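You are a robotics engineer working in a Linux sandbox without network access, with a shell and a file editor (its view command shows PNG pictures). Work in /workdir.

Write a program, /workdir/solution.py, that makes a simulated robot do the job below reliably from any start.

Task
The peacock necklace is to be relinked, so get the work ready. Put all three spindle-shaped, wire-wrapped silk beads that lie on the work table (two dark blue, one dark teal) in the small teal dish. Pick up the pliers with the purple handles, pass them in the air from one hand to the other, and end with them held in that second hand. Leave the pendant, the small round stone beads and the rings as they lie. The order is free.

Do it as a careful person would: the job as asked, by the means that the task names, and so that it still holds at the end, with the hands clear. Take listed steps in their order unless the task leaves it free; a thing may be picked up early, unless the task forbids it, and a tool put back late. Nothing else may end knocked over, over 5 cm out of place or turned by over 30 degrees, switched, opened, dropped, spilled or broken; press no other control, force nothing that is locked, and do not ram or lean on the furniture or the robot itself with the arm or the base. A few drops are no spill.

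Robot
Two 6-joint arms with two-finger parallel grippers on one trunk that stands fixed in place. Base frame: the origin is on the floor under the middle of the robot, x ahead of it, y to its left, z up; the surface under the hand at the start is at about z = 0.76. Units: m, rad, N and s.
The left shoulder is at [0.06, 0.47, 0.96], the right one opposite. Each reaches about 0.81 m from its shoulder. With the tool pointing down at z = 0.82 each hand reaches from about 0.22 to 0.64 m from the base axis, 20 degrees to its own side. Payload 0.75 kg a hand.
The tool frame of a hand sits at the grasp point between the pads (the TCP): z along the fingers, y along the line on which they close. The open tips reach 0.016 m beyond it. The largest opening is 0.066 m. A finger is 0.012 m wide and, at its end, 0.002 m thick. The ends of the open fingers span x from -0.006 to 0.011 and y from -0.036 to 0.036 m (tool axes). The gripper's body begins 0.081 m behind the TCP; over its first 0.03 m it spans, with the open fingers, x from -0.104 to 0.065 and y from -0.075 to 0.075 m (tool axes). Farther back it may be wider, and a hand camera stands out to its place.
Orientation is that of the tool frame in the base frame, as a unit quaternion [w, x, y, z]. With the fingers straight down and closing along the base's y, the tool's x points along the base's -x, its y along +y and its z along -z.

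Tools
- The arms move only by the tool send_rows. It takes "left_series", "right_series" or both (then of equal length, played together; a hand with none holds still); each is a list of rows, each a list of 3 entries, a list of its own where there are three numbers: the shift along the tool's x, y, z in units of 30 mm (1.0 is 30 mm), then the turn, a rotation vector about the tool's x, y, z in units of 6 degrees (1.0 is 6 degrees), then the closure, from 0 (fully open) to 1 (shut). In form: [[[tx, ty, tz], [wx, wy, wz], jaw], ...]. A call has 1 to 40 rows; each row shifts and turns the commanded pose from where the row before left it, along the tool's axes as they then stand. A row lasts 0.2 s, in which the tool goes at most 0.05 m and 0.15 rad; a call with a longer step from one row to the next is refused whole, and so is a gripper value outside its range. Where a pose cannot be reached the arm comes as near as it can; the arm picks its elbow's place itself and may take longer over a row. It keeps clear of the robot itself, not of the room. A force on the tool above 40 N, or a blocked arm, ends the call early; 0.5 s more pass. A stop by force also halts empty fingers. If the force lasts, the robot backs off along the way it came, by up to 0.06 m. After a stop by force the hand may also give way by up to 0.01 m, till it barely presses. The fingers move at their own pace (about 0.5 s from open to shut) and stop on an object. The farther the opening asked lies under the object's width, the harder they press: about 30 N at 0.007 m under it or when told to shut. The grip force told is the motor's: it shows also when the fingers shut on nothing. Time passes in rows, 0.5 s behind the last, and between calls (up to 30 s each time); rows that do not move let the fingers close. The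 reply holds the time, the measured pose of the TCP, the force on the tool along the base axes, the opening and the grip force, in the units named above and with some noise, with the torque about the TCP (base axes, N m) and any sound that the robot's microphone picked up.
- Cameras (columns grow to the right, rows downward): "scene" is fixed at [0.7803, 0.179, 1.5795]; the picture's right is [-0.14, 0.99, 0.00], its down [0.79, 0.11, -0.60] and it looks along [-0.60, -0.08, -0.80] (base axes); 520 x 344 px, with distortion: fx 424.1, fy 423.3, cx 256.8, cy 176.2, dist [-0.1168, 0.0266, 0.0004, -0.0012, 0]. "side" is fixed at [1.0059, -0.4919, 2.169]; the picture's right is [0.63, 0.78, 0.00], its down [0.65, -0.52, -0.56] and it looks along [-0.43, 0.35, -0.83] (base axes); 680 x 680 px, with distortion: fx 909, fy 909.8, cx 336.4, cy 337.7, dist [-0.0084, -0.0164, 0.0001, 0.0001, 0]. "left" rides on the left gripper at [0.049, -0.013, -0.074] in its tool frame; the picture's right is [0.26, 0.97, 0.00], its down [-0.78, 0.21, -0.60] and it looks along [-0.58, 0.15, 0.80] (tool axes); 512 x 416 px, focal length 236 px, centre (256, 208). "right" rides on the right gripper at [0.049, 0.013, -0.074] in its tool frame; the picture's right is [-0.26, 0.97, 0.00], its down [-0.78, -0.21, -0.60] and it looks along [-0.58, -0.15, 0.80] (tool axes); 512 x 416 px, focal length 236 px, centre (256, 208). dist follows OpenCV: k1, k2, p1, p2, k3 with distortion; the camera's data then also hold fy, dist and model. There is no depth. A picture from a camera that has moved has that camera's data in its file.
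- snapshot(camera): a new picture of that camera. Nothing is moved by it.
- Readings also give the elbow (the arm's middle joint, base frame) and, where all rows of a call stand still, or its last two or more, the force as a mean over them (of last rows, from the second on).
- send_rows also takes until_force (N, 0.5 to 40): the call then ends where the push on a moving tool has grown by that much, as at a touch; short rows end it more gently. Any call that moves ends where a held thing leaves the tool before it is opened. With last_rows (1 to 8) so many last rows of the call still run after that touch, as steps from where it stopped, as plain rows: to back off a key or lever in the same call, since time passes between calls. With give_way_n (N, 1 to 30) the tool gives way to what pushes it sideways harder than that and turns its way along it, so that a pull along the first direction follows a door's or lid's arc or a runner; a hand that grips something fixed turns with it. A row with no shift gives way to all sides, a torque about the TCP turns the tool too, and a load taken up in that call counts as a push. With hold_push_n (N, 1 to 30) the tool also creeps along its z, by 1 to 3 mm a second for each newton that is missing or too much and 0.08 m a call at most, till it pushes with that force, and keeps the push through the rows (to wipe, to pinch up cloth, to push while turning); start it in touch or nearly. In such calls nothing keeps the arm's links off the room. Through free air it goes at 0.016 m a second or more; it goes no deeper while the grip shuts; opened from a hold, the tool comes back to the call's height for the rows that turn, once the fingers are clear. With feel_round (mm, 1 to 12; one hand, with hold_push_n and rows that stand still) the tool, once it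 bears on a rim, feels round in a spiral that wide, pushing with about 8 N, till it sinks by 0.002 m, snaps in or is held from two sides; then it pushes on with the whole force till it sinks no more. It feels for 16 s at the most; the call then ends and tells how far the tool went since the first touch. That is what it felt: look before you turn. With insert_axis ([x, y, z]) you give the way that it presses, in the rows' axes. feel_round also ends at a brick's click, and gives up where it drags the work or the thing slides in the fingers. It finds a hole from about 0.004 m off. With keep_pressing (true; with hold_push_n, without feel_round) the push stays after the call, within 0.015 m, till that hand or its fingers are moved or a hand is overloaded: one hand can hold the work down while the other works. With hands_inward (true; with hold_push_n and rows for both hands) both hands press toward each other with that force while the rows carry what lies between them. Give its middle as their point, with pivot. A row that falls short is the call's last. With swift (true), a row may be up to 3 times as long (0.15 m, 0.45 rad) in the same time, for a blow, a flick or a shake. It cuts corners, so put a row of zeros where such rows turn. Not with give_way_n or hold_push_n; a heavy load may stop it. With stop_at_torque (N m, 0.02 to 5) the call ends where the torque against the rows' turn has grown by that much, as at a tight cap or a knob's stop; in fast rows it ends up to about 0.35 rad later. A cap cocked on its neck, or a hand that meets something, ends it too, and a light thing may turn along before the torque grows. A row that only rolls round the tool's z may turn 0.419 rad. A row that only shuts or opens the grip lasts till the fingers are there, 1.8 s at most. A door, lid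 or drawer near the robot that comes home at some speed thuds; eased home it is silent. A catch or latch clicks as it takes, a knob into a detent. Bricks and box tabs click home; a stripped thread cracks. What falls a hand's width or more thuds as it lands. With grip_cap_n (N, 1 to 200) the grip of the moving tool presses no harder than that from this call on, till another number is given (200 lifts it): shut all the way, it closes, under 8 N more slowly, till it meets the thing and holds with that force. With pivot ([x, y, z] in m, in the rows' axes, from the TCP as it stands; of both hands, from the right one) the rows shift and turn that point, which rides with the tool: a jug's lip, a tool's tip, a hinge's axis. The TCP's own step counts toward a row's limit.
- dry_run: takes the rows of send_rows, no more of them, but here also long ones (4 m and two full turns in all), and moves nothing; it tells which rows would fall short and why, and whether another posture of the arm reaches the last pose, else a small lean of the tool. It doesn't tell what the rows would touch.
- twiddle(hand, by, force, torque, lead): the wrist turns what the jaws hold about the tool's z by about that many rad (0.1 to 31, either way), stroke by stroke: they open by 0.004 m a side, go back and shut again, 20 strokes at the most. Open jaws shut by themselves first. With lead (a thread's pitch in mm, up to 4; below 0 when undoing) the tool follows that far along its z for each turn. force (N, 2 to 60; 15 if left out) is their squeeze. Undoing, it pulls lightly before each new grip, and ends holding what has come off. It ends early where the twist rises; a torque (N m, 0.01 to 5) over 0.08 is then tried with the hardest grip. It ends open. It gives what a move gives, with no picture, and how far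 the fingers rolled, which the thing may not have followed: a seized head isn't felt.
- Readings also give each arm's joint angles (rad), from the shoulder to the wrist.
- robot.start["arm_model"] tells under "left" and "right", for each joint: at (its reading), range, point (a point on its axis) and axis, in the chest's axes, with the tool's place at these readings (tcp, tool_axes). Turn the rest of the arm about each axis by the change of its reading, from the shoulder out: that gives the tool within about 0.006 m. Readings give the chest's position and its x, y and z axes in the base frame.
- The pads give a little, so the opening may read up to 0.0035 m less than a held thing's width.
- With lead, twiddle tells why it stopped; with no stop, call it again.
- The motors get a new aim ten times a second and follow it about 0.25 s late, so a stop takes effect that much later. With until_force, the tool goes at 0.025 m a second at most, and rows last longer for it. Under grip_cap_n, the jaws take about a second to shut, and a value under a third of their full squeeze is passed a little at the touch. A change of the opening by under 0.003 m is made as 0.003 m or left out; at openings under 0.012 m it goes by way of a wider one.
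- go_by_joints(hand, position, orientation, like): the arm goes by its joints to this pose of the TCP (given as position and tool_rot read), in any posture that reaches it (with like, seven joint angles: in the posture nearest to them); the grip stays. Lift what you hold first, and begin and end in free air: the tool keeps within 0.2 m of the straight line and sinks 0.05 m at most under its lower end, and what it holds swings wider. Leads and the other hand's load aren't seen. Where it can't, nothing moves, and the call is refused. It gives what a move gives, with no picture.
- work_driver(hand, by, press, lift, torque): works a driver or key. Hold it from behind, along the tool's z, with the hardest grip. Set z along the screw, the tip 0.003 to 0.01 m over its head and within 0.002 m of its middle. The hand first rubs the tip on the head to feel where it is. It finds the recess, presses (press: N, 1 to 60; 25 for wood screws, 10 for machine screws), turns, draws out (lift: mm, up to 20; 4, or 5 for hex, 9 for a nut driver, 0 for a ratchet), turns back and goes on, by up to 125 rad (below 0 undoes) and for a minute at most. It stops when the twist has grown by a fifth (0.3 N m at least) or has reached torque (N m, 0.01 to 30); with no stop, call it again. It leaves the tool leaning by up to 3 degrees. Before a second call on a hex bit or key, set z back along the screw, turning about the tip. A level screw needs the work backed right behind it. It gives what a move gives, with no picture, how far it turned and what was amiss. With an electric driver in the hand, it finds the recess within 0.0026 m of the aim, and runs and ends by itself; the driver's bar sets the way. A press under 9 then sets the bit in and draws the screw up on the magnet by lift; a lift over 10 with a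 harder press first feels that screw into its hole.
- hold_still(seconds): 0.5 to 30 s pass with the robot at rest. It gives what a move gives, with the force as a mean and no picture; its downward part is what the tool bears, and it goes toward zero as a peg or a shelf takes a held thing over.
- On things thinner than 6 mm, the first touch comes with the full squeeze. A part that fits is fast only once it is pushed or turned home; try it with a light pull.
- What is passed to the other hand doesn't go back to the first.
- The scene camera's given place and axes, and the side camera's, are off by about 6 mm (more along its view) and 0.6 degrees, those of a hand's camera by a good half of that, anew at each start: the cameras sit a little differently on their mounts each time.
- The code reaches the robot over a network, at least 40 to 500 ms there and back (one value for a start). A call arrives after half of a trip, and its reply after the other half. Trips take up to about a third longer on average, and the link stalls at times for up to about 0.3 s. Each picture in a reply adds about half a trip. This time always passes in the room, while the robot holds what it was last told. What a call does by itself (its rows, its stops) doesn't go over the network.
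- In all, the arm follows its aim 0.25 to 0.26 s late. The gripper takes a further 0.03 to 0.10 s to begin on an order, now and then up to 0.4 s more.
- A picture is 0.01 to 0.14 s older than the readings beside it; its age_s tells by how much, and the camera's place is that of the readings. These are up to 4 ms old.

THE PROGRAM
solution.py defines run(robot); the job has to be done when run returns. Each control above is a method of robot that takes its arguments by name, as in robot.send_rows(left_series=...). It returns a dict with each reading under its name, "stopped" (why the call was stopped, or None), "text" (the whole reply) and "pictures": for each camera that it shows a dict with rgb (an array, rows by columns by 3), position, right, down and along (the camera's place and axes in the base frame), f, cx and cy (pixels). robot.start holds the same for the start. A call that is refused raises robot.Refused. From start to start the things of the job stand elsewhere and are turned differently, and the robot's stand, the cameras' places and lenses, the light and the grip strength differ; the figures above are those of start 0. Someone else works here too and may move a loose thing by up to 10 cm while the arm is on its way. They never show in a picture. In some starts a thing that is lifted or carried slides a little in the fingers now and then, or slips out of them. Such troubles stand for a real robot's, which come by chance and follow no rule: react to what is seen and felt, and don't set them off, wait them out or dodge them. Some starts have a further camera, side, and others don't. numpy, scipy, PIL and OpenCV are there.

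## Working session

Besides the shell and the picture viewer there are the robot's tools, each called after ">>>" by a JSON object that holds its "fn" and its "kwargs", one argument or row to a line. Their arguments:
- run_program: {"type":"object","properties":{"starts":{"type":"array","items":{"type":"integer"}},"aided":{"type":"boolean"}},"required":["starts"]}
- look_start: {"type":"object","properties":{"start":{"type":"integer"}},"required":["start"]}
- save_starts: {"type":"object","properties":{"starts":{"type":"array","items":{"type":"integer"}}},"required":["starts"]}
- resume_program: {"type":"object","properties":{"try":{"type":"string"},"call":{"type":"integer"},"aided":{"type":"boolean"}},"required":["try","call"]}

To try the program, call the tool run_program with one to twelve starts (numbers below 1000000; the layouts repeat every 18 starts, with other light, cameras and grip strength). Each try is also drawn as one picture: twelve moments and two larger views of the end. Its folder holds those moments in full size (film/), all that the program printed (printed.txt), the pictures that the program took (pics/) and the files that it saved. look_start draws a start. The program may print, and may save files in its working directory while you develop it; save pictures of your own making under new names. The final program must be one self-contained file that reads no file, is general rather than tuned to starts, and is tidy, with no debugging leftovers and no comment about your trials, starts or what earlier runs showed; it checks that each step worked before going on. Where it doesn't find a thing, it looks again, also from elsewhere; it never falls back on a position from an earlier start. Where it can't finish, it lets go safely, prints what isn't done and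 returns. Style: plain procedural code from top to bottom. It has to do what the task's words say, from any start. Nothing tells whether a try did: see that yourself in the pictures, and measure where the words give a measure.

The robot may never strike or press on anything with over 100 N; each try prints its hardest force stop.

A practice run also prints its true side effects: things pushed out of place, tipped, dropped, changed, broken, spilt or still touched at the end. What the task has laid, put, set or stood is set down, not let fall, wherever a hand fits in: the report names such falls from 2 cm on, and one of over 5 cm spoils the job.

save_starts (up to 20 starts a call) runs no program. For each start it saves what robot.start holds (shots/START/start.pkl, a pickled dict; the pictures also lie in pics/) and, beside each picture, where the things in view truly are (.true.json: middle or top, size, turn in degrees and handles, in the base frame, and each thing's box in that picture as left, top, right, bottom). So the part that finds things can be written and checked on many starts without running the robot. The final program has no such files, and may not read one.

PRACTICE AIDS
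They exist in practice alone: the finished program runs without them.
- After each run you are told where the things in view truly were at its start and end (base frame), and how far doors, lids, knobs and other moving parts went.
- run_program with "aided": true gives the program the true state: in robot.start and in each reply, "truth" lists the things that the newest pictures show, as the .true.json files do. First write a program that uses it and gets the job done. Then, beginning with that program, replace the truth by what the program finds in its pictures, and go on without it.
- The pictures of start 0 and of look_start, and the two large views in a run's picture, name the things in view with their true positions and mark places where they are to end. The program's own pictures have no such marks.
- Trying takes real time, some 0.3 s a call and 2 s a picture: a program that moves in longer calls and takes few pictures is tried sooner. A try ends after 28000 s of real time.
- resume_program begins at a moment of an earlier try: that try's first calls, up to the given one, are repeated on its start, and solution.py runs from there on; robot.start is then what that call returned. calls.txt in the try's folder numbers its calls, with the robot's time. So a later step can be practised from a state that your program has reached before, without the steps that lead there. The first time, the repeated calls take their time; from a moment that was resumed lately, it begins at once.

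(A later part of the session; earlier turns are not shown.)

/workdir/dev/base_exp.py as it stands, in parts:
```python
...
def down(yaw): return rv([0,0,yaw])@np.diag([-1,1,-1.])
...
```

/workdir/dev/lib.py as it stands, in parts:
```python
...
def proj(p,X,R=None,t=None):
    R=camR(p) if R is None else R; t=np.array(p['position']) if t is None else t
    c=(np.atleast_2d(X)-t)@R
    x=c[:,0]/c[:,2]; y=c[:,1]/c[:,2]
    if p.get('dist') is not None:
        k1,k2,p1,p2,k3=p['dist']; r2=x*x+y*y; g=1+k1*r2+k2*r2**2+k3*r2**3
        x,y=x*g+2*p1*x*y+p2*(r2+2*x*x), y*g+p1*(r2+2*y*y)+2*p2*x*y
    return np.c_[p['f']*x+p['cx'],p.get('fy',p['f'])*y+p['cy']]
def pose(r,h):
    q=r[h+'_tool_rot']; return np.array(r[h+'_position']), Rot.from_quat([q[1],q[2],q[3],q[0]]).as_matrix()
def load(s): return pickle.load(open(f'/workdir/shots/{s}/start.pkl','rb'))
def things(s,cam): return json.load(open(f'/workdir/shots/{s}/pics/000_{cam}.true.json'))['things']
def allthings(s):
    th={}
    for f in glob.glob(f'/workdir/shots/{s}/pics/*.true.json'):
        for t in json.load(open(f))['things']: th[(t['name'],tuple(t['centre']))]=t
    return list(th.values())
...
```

View /workdir/dev/v.png

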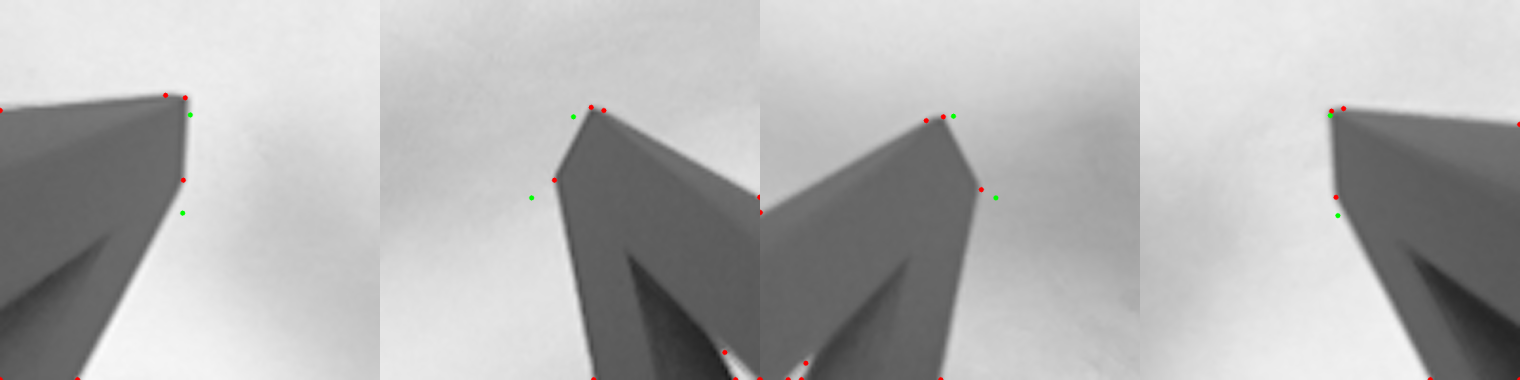

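```bash
cd /workdir/dev; cat > p1_head.py <<'E'
"""Put the three silk beads in the teal dish, then pass the purple pliers from hand to hand.

The fixed cameras tell roughly where things lie. Every grasp is then aimed with the hand's own
camera, relative to the fingertips, and the height of the table is felt by a light touch.
A hand's place always means the point midway between its fingertips.
"""
import cv2
import numpy as np
from scipy import ndimage
from scipy.optimize import least_squares
from scipy.spatial.transform import Rotation
import pickle  # DBG
DBG = {"log": [], "t": 0}  # DBG
def dbg(*a):  # DBG
    with open("debug.txt", "a") as f: print("%.0f" % DBG["t"], *[np.round(x, 4) if isinstance(x, (np.ndarray, float)) else x for x in a], file=f)  # DBG

UP = np.array([0.0, 0.0, 1.0])

# The table, and the part of it that is searched, drawn from above with one cell per millimetre.
TABLE_Z = 0.76
CELL = 0.001
MAP_X, MAP_Y = np.mgrid[0.15:0.72:CELL, -0.52:0.52:CELL]

# The things.
BEAD_COUNT = 3
BEAD_LENGTH, BEAD_RADIUS = 0.029, 0.0055
DISH_RIM, DISH_FOOT, DISH_HEIGHT, DISH_FLOOR = 0.039, 0.027, 0.019, 0.004
# A sleeve of the open pliers: distance behind the pivot, from the middle line, and its radius.
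SLEEVE = np.array([[0.0285, 0.0131, 0.0058], [0.045, 0.0195, 0.0056], [0.055, 0.0233, 0.0055],
                   [0.065, 0.0262, 0.0053], [0.075, 0.0278, 0.0052], [0.085, 0.0278, 0.0051],
                   [0.095, 0.0257, 0.0050], [0.1015, 0.0239, 0.0049]])
PLIERS_NOSE = -0.03
PLIERS_SHUT = np.radians(8.5)            # how far each handle swings when they are squeezed
FIRST_GRIP, SECOND_GRIP = 0.034, 0.075   # where the two hands take them, behind the pivot

# The hand, in its tool frame.
FULL_OPENING = 0.066
TIP = np.array([0.002, 0.0, 0.0155])
FINGER_OUTLINE = np.array([[0.011, 0.0443, -0.004], [0.0071, 0.0352, 0.0155],
                           [0.0072, 0.0335, 0.0155], [-0.0029, 0.0335, 0.0155],
                           [-0.007, 0.0335, -0.0135]])

# The arm. Friction leaves each joint this far from its aim while it turns up or down.
JOINTS = [0, 1, 3, 4, 5, 6]
LAG_UP = np.array([-0.003, -0.011, -0.009, -0.002, -0.001, -0.004])
LAG_DOWN = np.array([0.003, 0.025, 0.006, 0.002, 0.005, 0.004])
WRIST_REACH, WRIST_TO_TIP = 0.585, 0.2155


# ---------------------------------------------------------------- geometry

def turn(vector):
    """The rotation matrix of a rotation vector."""
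    return cv2.Rodrigues(np.asarray(vector, float))[0]


def turn_vector(matrix):
    return Rotation.from_matrix(matrix).as_rotvec()


def length(vector):
    return np.linalg.norm(vector, axis=-1)


def apart(a, b):
    """The distance between two places as seen from above."""
    return length(a[..., :2] - b[..., :2])


def above(place, height):
    """The point at this height over the table."""
    return np.array([place[0], place[1], TABLE_Z + height])


def heading_of(direction):
    return np.arctan2(direction[1], direction[0])


E
cat > p2_see.py <<'E'
# ---------------------------------------------------------------- pictures

def make_view(picture, mount_shift=(0.0, 0.0, 0.0)):
    """A picture with its camera; mount_shift corrects the camera's place, in its own axes."""
    axes = np.array([picture["right"], picture["down"], picture["along"]], float).T
    axes = Rotation.from_matrix(axes).as_matrix()
    lens = np.array([[picture["f"], 0, picture["cx"] - 0.5],
                     [0, picture.get("fy", picture["f"]), picture["cy"] - 0.5], [0, 0, 1]])
    return {"rgb": cv2.GaussianBlur(np.asarray(picture["rgb"], np.float32), (0, 0), 0.7),
            "place": np.asarray(picture["position"]) + axes @ mount_shift, "axes": axes,
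            "lens": lens, "dist": np.asarray(picture.get("dist", np.zeros(5)), float)}


def project(view, points):
    """The pixel columns and rows of points; far outside the picture where they are out of view."""
    local = (points - view["place"]) @ view["axes"]
    depth = np.maximum(local[..., 2], 1e-6)
    x, y = local[..., 0] / depth, local[..., 1] / depth
    r2 = x * x + y * y
    k1, k2, p1, p2, k3 = view["dist"]
    gain = 1 + r2 * (k1 + r2 * (k2 + r2 * k3))
    u = view["lens"][0, 0] * (x * gain + 2 * p1 * x * y + p2 * (r2 + 2 * x * x))
    v = view["lens"][1, 1] * (y * gain + p1 * (r2 + 2 * y * y) + 2 * p2 * x * y)
    return (np.where(r2 < 2.2, u + view["lens"][0, 2], -99).astype(np.float32),
            np.where(r2 < 2.2, v + view["lens"][1, 2], -99).astype(np.float32))


def sample(view, image, points):
    """What an image of this view shows at a grid of points; 0 where they are out of view."""
    return cv2.remap(image.astype(np.float32), *project(view, points), cv2.INTER_LINEAR)


def table_map(height):
    return np.dstack([MAP_X, MAP_Y, np.full(MAP_X.shape, TABLE_Z + height)])


def rays(view, pixels):
    flat = cv2.undistortPoints(np.asarray(pixels, float).reshape(-1, 1, 2),
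                               view["lens"], view["dist"]).reshape(-1, 2)
    directions = np.c_[flat, np.ones(len(flat))] @ view["axes"].T
    return directions / length(directions)[:, None]


def hit_level(view, directions, height):
    """Where rays meet the level at this height over the table."""
    reach = (TABLE_Z + height - view["place"][2]) / np.minimum(directions[:, 2], -1e-3)
    return view["place"] + directions * reach[:, None]


def table_colour(view):
    """The colour of the lit table in this view, which serves as its white."""
    colours = sample(view, view["rgb"], table_map(0)[170:470:8, ::8]).reshape(-1, 3)
    colours = colours[colours.sum(1) > 0]
    return np.median(colours[colours.sum(1) >= np.percentile(colours.sum(1), 60)], axis=0)


def add_colours(view, white):
    """Add the brightness and the colour classes, all relative to the table's colour."""
    relative = (view["rgb"] / white).astype(np.float32)
    red = np.log((relative[..., 0] + 0.06) / (relative[..., 1] + 0.06))
    blue = np.log((relative[..., 2] + 0.06) / (relative[..., 1] + 0.06))
    light = relative.mean(axis=2)
    view.update(light=light, blue=relative[..., 2] - relative[..., :2].mean(axis=2),
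                purple=(red + blue > 0.3) & (red > 0) & (blue > 0.18) & (light > 0.14),
                teal=(red < -0.22) & (blue > 0.05) & (light > 0.2),
                table=(np.hypot(red, blue) < 0.09) & (light > 0.25))
    return view


def outlines(mask, least_area):
    found = cv2.findContours(mask.astype(np.uint8), cv2.RETR_LIST, cv2.CHAIN_APPROX_NONE)[0]
    return [line[:, 0] for line in found if cv2.contourArea(line) >= least_area]


def patches_on_table(view, mask, height):
    """The outlines of a mask's patches in the searched area, with middle and area, largest first."""
    patches = []
    for line in outlines(mask, 8):
        points = hit_level(view, rays(view, line), height)
        middle = points.mean(axis=0)
        if MAP_X[0, 0] < middle[0] < MAP_X[-1, 0] and MAP_Y[0, 0] < middle[1] < MAP_Y[0, -1]:
            patches.append((line, middle, cv2.contourArea(points[:, :2].astype(np.float32))))
    return sorted(patches, key=lambda patch: -patch[2])


def find_mount_shift(picture, place, axes):
    """How far a hand camera sits from where it is said to, judged by the open fingers it sees."""
    view = make_view(picture)
    light = np.clip(add_colours(view, table_colour(view))["light"], 0.2, 0.6)
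    edge, outward = [], []
    for side in (-1, 1):
        corners = place + (FINGER_OUTLINE * [1, side, 1] - TIP) @ axes.T
        for a, b in zip(corners, corners[1:]):
            normal = np.cross(b - a, a - view["place"])
            normal *= np.sign(normal @ (a - corners.mean(axis=0))) / length(normal)
            points = np.linspace(a, b, 2 + min(14, int(length(b - a) / 0.001)))
            edge.extend(points)
            outward.extend([normal] * len(points))
    best = np.zeros(3)
    for step in (0.002, 0.0004):
        shifts = best + step * np.mgrid[-7:8, -7:8, -9:10].reshape(3, -1).T
        points = np.array(edge) - (shifts @ view["axes"].T)[:, None]
        aside = np.array(outward) * (step + 0.0002)
        contrast = sample(view, light, points + aside) - sample(view, light, points - aside)
        best = shifts[contrast.sum(axis=1).argmax()]
    return best


# ---------------------------------------------------------------- finding things

def find_dish(view):
    """The middle of the dish's foot, or None."""
    patches = patches_on_table(view, view["teal"], DISH_HEIGHT)
    for _, middle, area in patches:
        if area < 0.0008:
            break
        pixels = np.vstack([line for line, other, size in patches
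                            if apart(other, middle) < 1.6 * DISH_RIM and size > 0.0002])
        directions = rays(view, cv2.convexHull(pixels))
        rim, foot = hit_level(view, directions, DISH_HEIGHT), hit_level(view, directions, 0)

        def misses(x):
            edge = np.minimum(apart(rim, x) - DISH_RIM, apart(foot, x) - DISH_FOOT)
            return np.r_[edge - x[2], 0.7 * x[2]]

        fit = least_squares(misses, [middle[0], middle[1], 0], loss="soft_l1", f_scale=0.001)
        if np.median(abs(fit.fun)) < 0.0015 and abs(fit.x[2]) < 0.007:
            return above(fit.x, 0)
    return None


def find_beads(view):
    """Dark spindles lying on the table: dicts of place, heading and doubt, the surest first."""
    grid = table_map(BEAD_RADIUS)
    light, blue, table, teal = (sample(view, view[key], grid)
                                for key in ("light", "blue", "table", "teal"))
    around = np.clip(cv2.dilate(cv2.blur(light, (7, 7)), np.ones((25, 25))), 0.55, 1.1)
    dark = cv2.morphologyEx((light < 0.36 * around).astype(np.uint8), cv2.MORPH_CLOSE,
                            np.ones((3, 3)))
    dark = cv2.morphologyEx(dark, cv2.MORPH_OPEN,
                            cv2.getStructuringElement(cv2.MORPH_ELLIPSE, (5, 5)))
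    labels = ndimage.label(dark)[0]
    beads = []
    for number, box in enumerate(ndimage.find_objects(labels), 1):
        box = tuple(slice(max(side.start - 8, 0), side.stop + 8) for side in box)
        blob = labels[box] == number
        if not 110 < blob.sum() < 750:
            continue
        points = grid[box][blob]
        place = points.mean(axis=0)
        spread = np.cov(points[:, :2].T)
        fill = blob.sum() * CELL ** 2 / (4 * np.pi * np.sqrt(np.linalg.det(spread)))
        # Seen at a slant, the bead's height stretches its picture away from the camera.
        slant = (place - view["place"])[:2] / (view["place"][2] - place[2])
        sizes, directions = np.linalg.eigh(spread - np.outer(slant, slant) * BEAD_RADIUS ** 2 / 4)
        across, along = 4 * np.sqrt(np.maximum(sizes, 0))
        gap = ndimage.distance_transform_edt(~blob)
        bare = (table[box] + teal[box])[(gap > 3) & (gap < 8)].mean()
        shade = np.median(light[box][blob] / around[box][blob])
        doubt = length(np.array([(along - BEAD_LENGTH) / 0.003, (across - 2 * BEAD_RADIUS) / 0.0018,
                                 (1 - fill) / 0.04, (1 - bare) / 0.2, max(shade - 0.14, 0) / 0.06,
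                                 max(blue[box][blob].mean() - 0.03, 0) / 0.02]))
        if doubt < LIMIT:
            beads.append({"place": place, "heading": heading_of(directions[:, 1]), "doubt": doubt})
            beads[-1]["f"] = np.array([along * 1000, across * 1000, fill, bare, shade, blue[box][blob].mean(), length(slant)])  # DBG
    return sorted(beads, key=lambda bead: bead["doubt"])


def sleeve_balls(pliers):
    """The two purple sleeves as rows of balls: their middles and radii."""
    along = np.linspace(SLEEVE[0, 0], SLEEVE[-1, 0], 36)
    aside, radii = (np.interp(along, SLEEVE[:, 0], SLEEVE[:, k]) for k in (1, 2))
    one = np.c_[along, aside, 0 * along] @ turn(-UP * pliers["squeeze"]).T
    return pliers["place"] + np.r_[one, one * [1, -1, 1]] @ pliers["axes"].T, np.r_[radii, radii]


def along_pliers(pliers, distance):
    """The point of the middle line that lies this far behind the pivot."""
    return pliers["place"] + pliers["axes"][:, 0] * distance


def fit_pliers(view, guess, play):
    """Fit the sleeves to the purple outlines near a guess; None if they do not match.

    Pliers are a dict: place (the pivot), axes (x toward the handles' ends, z along the pivot's
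    pin) and squeeze. play tells how far shift (3), turn (3) and squeeze may be off, in those axes.
    """
    lines = outlines(view["purple"], 8)
    if not lines:
        return None
    pixels = np.vstack(lines)
    pixels = pixels[((pixels > 0) & (pixels < np.array(view["light"].shape[::-1]) - 1)).all(axis=1)]
    middle = along_pliers(guess, 0.06)
    directions = rays(view, pixels)
    directions = directions[length(np.cross(directions, middle - view["place"])) < 0.095]
    if len(directions) < 30:
        return None
    directions = directions[::1 + len(directions) // 200]
    focal = view["lens"][0, 0]
    noise = 0.0008 + 0.4 * length(middle - view["place"]) / focal

    def varied(x):
        x = x * play
        axes = guess["axes"] @ turn(x[3:6])
        return {"place": middle + guess["axes"] @ x[:3] - axes[:, 0] * 0.06, "axes": axes,
                "squeeze": guess["squeeze"] + x[6]}

    def misses(x):
        balls, radii = sleeve_balls(varied(x))
        balls = balls - view["place"]
        reach = length(balls)
        gaps = np.sqrt(np.maximum(reach ** 2 - (directions @ balls.T) ** 2, 0)) - radii
        angles = (gaps / reach).min(axis=1) + 0.5 / focal
        return np.r_[angles * length(middle - view["place"]) / noise, np.tile(x / 3, 9)]

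    fit = least_squares(misses, np.zeros(7), loss="soft_l1", max_nfev=25, ftol=1e-4)
    fit = least_squares(misses, fit.x, loss="cauchy", max_nfev=25, ftol=1e-4)
    pliers = varied(fit.x)
    matched = np.mean(abs(fit.fun[:len(directions)]) < 2)
    covered = sample(view, view["purple"], sleeve_balls(pliers)[0].reshape(2, -1, 3)).mean(axis=1)
    pliers["doubt"] = fit.cost / len(directions) + 1 - covered.mean()
    pliers["f"] = np.r_[matched, covered, fit.cost / len(directions), fit.x]  # DBG
    return pliers if matched > 0.6 and covered.min() > 0.3 else None


def find_pliers(view):
    """The purple pliers lying on the table, or None."""
    patches = patches_on_table(view, view["purple"], 0.005)
    if not patches or patches[0][2] < 0.0003:
        return None
    near = [(middle, area) for _, middle, area in patches if apart(middle, patches[0][1]) < 0.08]
    middle = np.average([place for place, _ in near], axis=0, weights=[area for _, area in near])
    play = np.array([0.02, 0.02, 0.005, 0.04, 0.04, 0.5, 0.02])
    fits = []
    for heading in np.arange(8) * np.pi / 4:
        axes = turn(UP * heading)
        guess = {"place": middle - axes[:, 0] * 0.065, "axes": axes, "squeeze": 0.0}
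        fits.append(fit_pliers(view, guess, play))
    return min(filter(None, fits), key=lambda fit: fit["doubt"], default=None)


E
cat > t_see.py <<'E'
from lib import *
import os,time
G={}; exec(open('p1_head.py').read()+open('p2_see.py').read(),G); G['LIMIT']=8; globals().update({k:v for k,v in G.items() if not k.startswith('__')})
TP={};FP=[];miss=[];E={};t0=time.time();SHIFT=[]
for s in sorted(map(int,os.listdir('../shots'))):
    d=load(s); T=allthings(s)
    dish=np.array([t for t in T if 'dish' in t['name']][0]['centre']); B=[t for t in T if 'silk' in t['name']]
    pl=[t for t in T if t['name']=='chain-nose pliers'][0]; hd=[t for t in T if t['name']=='chain-nose pliers handle'][0]
    for cam,p in d['pictures'].items():
        sh=np.zeros(3)
        if cam in('left','right'):
            pp,R=pose(d,cam); sh=find_mount_shift(p,pp+R@TIP,R); SHIFT.append(sh)
        v=make_view(p,sh); add_colours(v,table_colour(v)); k='hand' if cam in('left','right') else cam
        x=find_dish(v); E.setdefault((k,'dish'),[]).append(np.nan if x is None else apart(x,dish)*1000)
        x=find_pliers(v); E.setdefault((k,'pl'),[]).append(np.nan if x is None else apart(x['place'],np.array(hd['pivot']))*1000)
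        if x is None and k!='hand': miss.append((s,cam,'pl'))
        if x: E.setdefault((k,'plyaw'),[]).append(abs((np.degrees(heading_of(x['axes'][:,0]))-pl['yaw']-165+180)%360-180))
        got=set()
        for b in find_beads(v):
            dd=[apart(b['place'],np.array(t['centre'])) for t in B]; i=np.argmin(dd)
            if dd[i]<(0.045 if k=='hand' else 0.03):
                got.add(i); TP.setdefault(k,[]).append(np.r_[b['doubt'],b['f'],dd[i]*1000,abs((np.degrees(b['heading'])-B[i]['yaw']+90)%180-90)])
            else:
                n=min(T,key=lambda t:apart(b['place'],np.array(t['centre'])))
                FP.append((b['doubt'],s,cam,b['place'][:2].round(3),n['name'][:14] if apart(b['place'],np.array(n['centre']))<0.08 else '-',b['f'].round(2)))
        if k!='hand' and len(got)<3: miss.append((s,cam,[B[i]['centre'][:2] for i in range(3) if i not in got]))
print('time',time.time()-t0,'shift',np.mean(SHIFT,0),np.std(SHIFT,0),abs(np.array(SHIFT)).max(0))
for k,e in E.items(): print(k,np.isnan(e).sum(),np.nanpercentile(e,[50,90,100]).round(1))
for k,a in TP.items(): print(k,len(a)); print(np.percentile(a,[0,5,50,95,100],axis=0).round(2))
print(miss)
for f in sorted(FP,key=lambda f:f[0])[:22]: print(round(f[0],1),*f[1:])
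E
python3 t_see.py
```

```text
time 166.0380687713623 shift [-0.0001 -0.0002  0.0001] [0.0022 0.002  0.0038] [0.0056 0.0048 0.0092]
('scene', 'dish') 0 [ 9.4 14.3 20.5]
('scene', 'pl') 0 [10.8 16.2 19.7]
('scene', 'plyaw') 0 [2.7 4.1 5.7]
('hand', 'dish') 8 [15.7 31.  44.3]
('hand', 'pl') 35 [ 20.1  31.  125. ]
('hand', 'plyaw') 0 [  2.1   4.9 127.9]
('side', 'dish') 0 [ 8.  11.5 14.6]
('side', 'pl') 0 [10.6 16.4 21.1]
('side', 'plyaw') 0 [2.3 3.6 5. ]
scene 111
[[ 0.29 18.61  0.    0.84  0.5   0.13 -0.05  0.31  1.75  0.02]
 [ 1.03 20.61  4.94  0.96  0.99  0.17 -0.01  0.44  3.21  0.13]
 [ 2.19 25.35  8.92  0.99  1.    0.21  0.01  0.76  9.52  1.51]
 [ 5.28 28.71 11.2   0.99  1.    0.26  0.03  1.16 15.73  5.53]
 [ 6.86 43.83 13.6   1.    1.    0.29  0.04  1.34 25.99 18.6 ]]
hand 148
[[ 0.37 14.45  0.    0.84  0.83  0.12 -0.01  0.06  0.86  0.  ]
 [ 1.08 19.19  7.39  0.89  0.94  0.15  0.    0.15  2.24  0.14]
 [ 2.13 25.81 10.15  0.99  1.    0.21  0.03  0.47 16.04  1.87]
 [ 4.27 29.39 12.06  0.99  1.    0.26  0.06  0.91 32.36  6.3 ]
 [ 6.59 31.43 12.89  1.    1.    0.26  0.07  1.13 37.98 19.16]]
side 112
[[ 0.32 23.58  8.06  0.95  0.8   0.12  0.    0.36  0.37  0.  ]
 [ 0.56 25.28  9.55  0.97  1.    0.14  0.01  0.48  2.36  0.06]
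 [ 1.44 28.38 11.59  0.99  1.    0.19  0.03  0.77  7.59  1.68]
 [ 2.62 30.7  15.39  0.99  1.    0.23  0.04  1.35 13.23  5.62]
 [ 3.37 32.61 16.88  1.    1.    0.24  0.06  1.52 17.74  7.99]]
[(2, 'side', [[0.31, -0.083]]), (4, 'scene', [[0.424, -0.134]]), (110, 'side', [[0.31, -0.083]]), (115, 'scene', [[0.332, -0.118]]), (5000, 'scene', [[0.316, 0.036]])]
2.4 113 side [0.708 0.203] - [25.9  10.85  0.91  0.97  0.11 -0.01  1.28]
3.7 3 scene [ 0.553 -0.36 ] silver bangle [25.42  9.    0.91  1.    0.29 -0.03  0.82]
3.8 3 side [0.404 0.009] findings dish [31.07  7.46  0.93  0.95  0.3  -0.03  0.52]
3.9 0 side [ 0.613 -0.387] leather polish [30.97 14.39  0.98  0.64  0.31 -0.06  0.29]
4.0 111 left [0.364 0.214] chain-nose pli [29.65  6.29  0.95  0.8   0.29  0.02  0.41]
4.0 108 side [0.266 0.396] chain-nose pli [30.98 12.12  0.95  0.54  0.31 -0.    0.76]
4.2 100 scene [0.464 0.004] findings dish [31.2   7.48  0.91  0.95  0.32 -0.02  0.5 ]
4.3 1 left [0.418 0.306] chain-nose pli [25.92  8.8   0.89  0.92  0.31  0.01  0.42]
4.3 116 side [ 0.511 -0.078] round pendant  [16.53 11.65  0.99  1.    0.2  -0.01  0.95]
4.3 110 scene [ 0.615 -0.334] - [26.47  8.02  0.87  1.    0.27 -0.03  0.78]
4.3 110 left [0.429 0.313] chain-nose pli [34.64 10.04  0.88  0.77  0.28  0.    0.58]
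4.3 14 scene [0.353 0.16 ] chain-nose pli [25.49 11.26  0.87  0.81  0.29  0.02  1.18]
4.3 100 side [ 0.551 -0.282] howlite bead [30.   10.13  0.85  0.96  0.27 -0.02  0.81]
4.4 106 side [0.242 0.006] chain-nose pli [27.75  6.27  0.94  0.44  0.22 -0.03  1.09]
4.4 105 side [0.593 0.129] peacock pendan [30.76  9.15  0.94  0.51  0.32  0.04  1.08]
4.4 112 side [0.561 0.015] round pendant  [16.62 12.09  0.99  1.    0.22 -0.02  0.81]
4.4 0 scene [ 0.58 -0.28] silver bangle [22.15  6.75  0.96  0.96  0.3  -0.02  0.62]
4.4 11 side [0.6   0.046] peacock pendan [34.63  8.95  0.95  0.28  0.14  0.01  0.93]
4.5 101 scene [0.386 0.131] chain-nose pli [19.12 11.9   0.94  0.97  0.3   0.    0.89]
4.5 103 side [ 0.437 -0.156] findings dish [24.64  6.25  0.91  0.93  0.3  -0.02  0.48]
4.6 777777 right [ 0.297 -0.279] - [32.41  7.15  0.97  0.42  0.29 -0.11  0.51]
4.7 9 side [0.613 0.019] round pendant  [16.39 12.73  0.99  1.    0.25 -0.02  0.75]
```

```bash
cd /workdir/dev; cat > t_bead.py <<'E'
from lib import *
import os,time,sys
src=open('p1_head.py').read()+open('p2_see.py').read()
for a in sys.argv[1:]:
    x,y=a.split('=>'); assert x in src; src=src.replace(x,y)
G={}; exec(src,G); G['LIMIT']=8; G['MOST_DOUBT']=8; globals().update({k:v for k,v in G.items() if not k.startswith('__')})
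TP={};FP=[];miss=[]
for s in sorted(map(int,os.listdir('../shots'))):
    d=load(s); T=allthings(s); B=[t for t in T if 'silk' in t['name']]
    for cam,p in d['pictures'].items():
        v=make_view(p); add_colours(v,table_colour(v)); k='hand' if cam in('left','right') else cam
        got=set()
        for b in find_beads(v):
            dd=[apart(b['place'],np.array(t['centre'])) for t in B]; i=np.argmin(dd)
            if dd[i]<(0.045 if k=='hand' else 0.03) and i not in got:
                got.add(i); TP.setdefault(k,[]).append(np.r_[b['doubt'],b['f'],dd[i]*1000,abs((np.degrees(b['heading'])-B[i]['yaw']+90)%180-90)])
            else:
                n=min(T,key=lambda t:apart(b['place'],np.array(t['centre'])))
                FP.append((b['doubt'],s,cam,b['place'][:2].round(3),n['name'][:14] if apart(b['place'],np.array(n['centre']))<0.08 else '-',b['f'].round(2)))
        if k!='hand' and len(got)<3: miss.append((s,cam,[B[i]['centre'][:2] for i in range(3) if i not in got]))
for k,a in TP.items(): print(k,len(a)); print(np.percentile(a,[2,50,98],axis=0).round(2))
print(miss,len(FP))
for f in sorted(FP,key=lambda f:f[0])[:8]: print(round(f[0],1),*f[1:])
E
python3 t_bead.py '0.36 * around=>0.45 * around' > a.txt & python3 t_bead.py '0.36 * around=>0.52 * around' > b.txt; wait; cat a.txt b.txt
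```

```text
scene 111
[[ 1.   22.83  7.2   0.98  0.98  0.17 -0.01  0.35  2.55  0.04]
 [ 1.87 27.47 10.6   0.99  1.    0.24  0.01  0.76  9.58  1.4 ]
 [ 4.06 30.81 13.56  1.    1.    0.32  0.03  1.25 19.29  4.85]]
hand 154
[[ 0.85 22.91  8.73  0.91  0.95  0.15 -0.01  0.11  2.34  0.08]
 [ 1.91 27.9  10.95  0.99  1.    0.23  0.03  0.47 15.94  1.71]
 [ 4.03 31.82 13.    1.    1.    0.31  0.05  0.94 35.31  8.12]]
side 111
[[ 0.95 27.19 10.53  0.98  1.    0.14  0.    0.38  1.9   0.11]
 [ 1.91 30.39 12.89  0.99  1.    0.2   0.02  0.76  7.69  1.69]
 [ 3.86 33.75 17.54  1.    1.    0.26  0.05  1.42 13.94  6.35]]
[(2, 'scene', [[0.31, -0.083]]), (2, 'side', [[0.31, -0.083]]), (104, 'side', [[0.316, 0.036]]), (110, 'scene', [[0.31, -0.083]]), (110, 'side', [[0.31, -0.083]]), (5000, 'scene', [[0.316, 0.036]])] 220
1.8 9 left [0.344 0.009] wire-wrapped s [25.39 10.68  0.99  1.    0.22  0.02  0.39]
3.3 113 side [0.707 0.203] - [30.86 11.72  0.87  0.99  0.11 -0.01  1.28]
3.8 106 side [ 0.243 -0.046] chain-nose pli [24.04  9.83  0.93  0.57  0.26 -0.01  1.02]
4.2 116 side [ 0.511 -0.078] round pendant  [17.35 12.77  0.99  1.    0.2  -0.01  0.95]
4.5 112 side [0.561 0.015] round pendant  [17.2  13.72  0.99  1.    0.23 -0.02  0.81]
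4.5 777777 scene [ 0.677 -0.347] - [30.05  8.51  0.96  0.98  0.39 -0.03  0.89]
4.5 116 right [ 0.521 -0.072] round pendant  [17.3   9.58  0.94  0.97  0.23 -0.02  1.06]
4.5 103 scene [ 0.561 -0.423] - [24.4   7.98  0.95  1.    0.36 -0.03  0.95]
scene 111
[[ 1.49 25.05  9.36  0.99  0.97  0.19 -0.01  0.35  2.69  0.12]
 [ 2.39 29.07 11.98  0.99  1.    0.26  0.01  0.76  9.37  1.6 ]
 [ 3.92 32.33 15.49  1.    1.    0.35  0.03  1.25 19.04  5.28]]
hand 153
[[ 0.96 25.63  9.78  0.98  0.96  0.16 -0.01  0.11  2.52  0.05]
 [ 2.1  29.05 11.61  0.99  1.    0.25  0.03  0.47 16.01  2.06]
 [ 3.68 32.71 13.84  1.    1.    0.35  0.05  0.94 35.23  6.5 ]]
side 111
[[ 1.39 28.48 11.57  0.99  1.    0.15  0.    0.38  2.03  0.11]
 [ 2.53 31.36 13.78  0.99  1.    0.22  0.02  0.76  7.74  2.16]
 [ 4.41 35.05 18.69  1.    1.    0.27  0.05  1.42 13.95  6.96]]
[(2, 'scene', [[0.31, -0.083]]), (2, 'side', [[0.31, -0.083]]), (104, 'side', [[0.316, 0.036]]), (110, 'scene', [[0.31, -0.083]]), (110, 'side', [[0.31, -0.083]]), (5000, 'scene', [[0.316, 0.036]])] 174
1.7 9 left [0.344 0.009] wire-wrapped s [27.16 11.25  0.99  1.    0.24  0.02  0.39]
3.3 113 side [0.707 0.203] - [31.77 12.07  0.88  1.    0.12 -0.01  1.28]
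4.1 116 right [ 0.521 -0.072] round pendant  [18.08 10.35  0.96  0.98  0.24 -0.02  1.06]
4.3 116 side [ 0.511 -0.078] round pendant  [17.65 13.87  0.99  1.    0.21 -0.01  0.95]
4.4 6 scene [ 0.563 -0.015] round pendant  [17.55 12.66  0.99  1.    0.25 -0.02  0.9 ]
4.4 112 side [0.561 0.015] round pendant  [17.92 14.35  0.99  1.    0.23 -0.02  0.81]
4.6 111 scene [ 0.558 -0.004] round pendant  [16.44 10.01  0.99  1.    0.25 -0.03  1.2 ]
4.7 102 side [ 0.517 -0.03 ] round pendant  [18.22 14.79  0.99  1.    0.27 -0.01  0.72]
```

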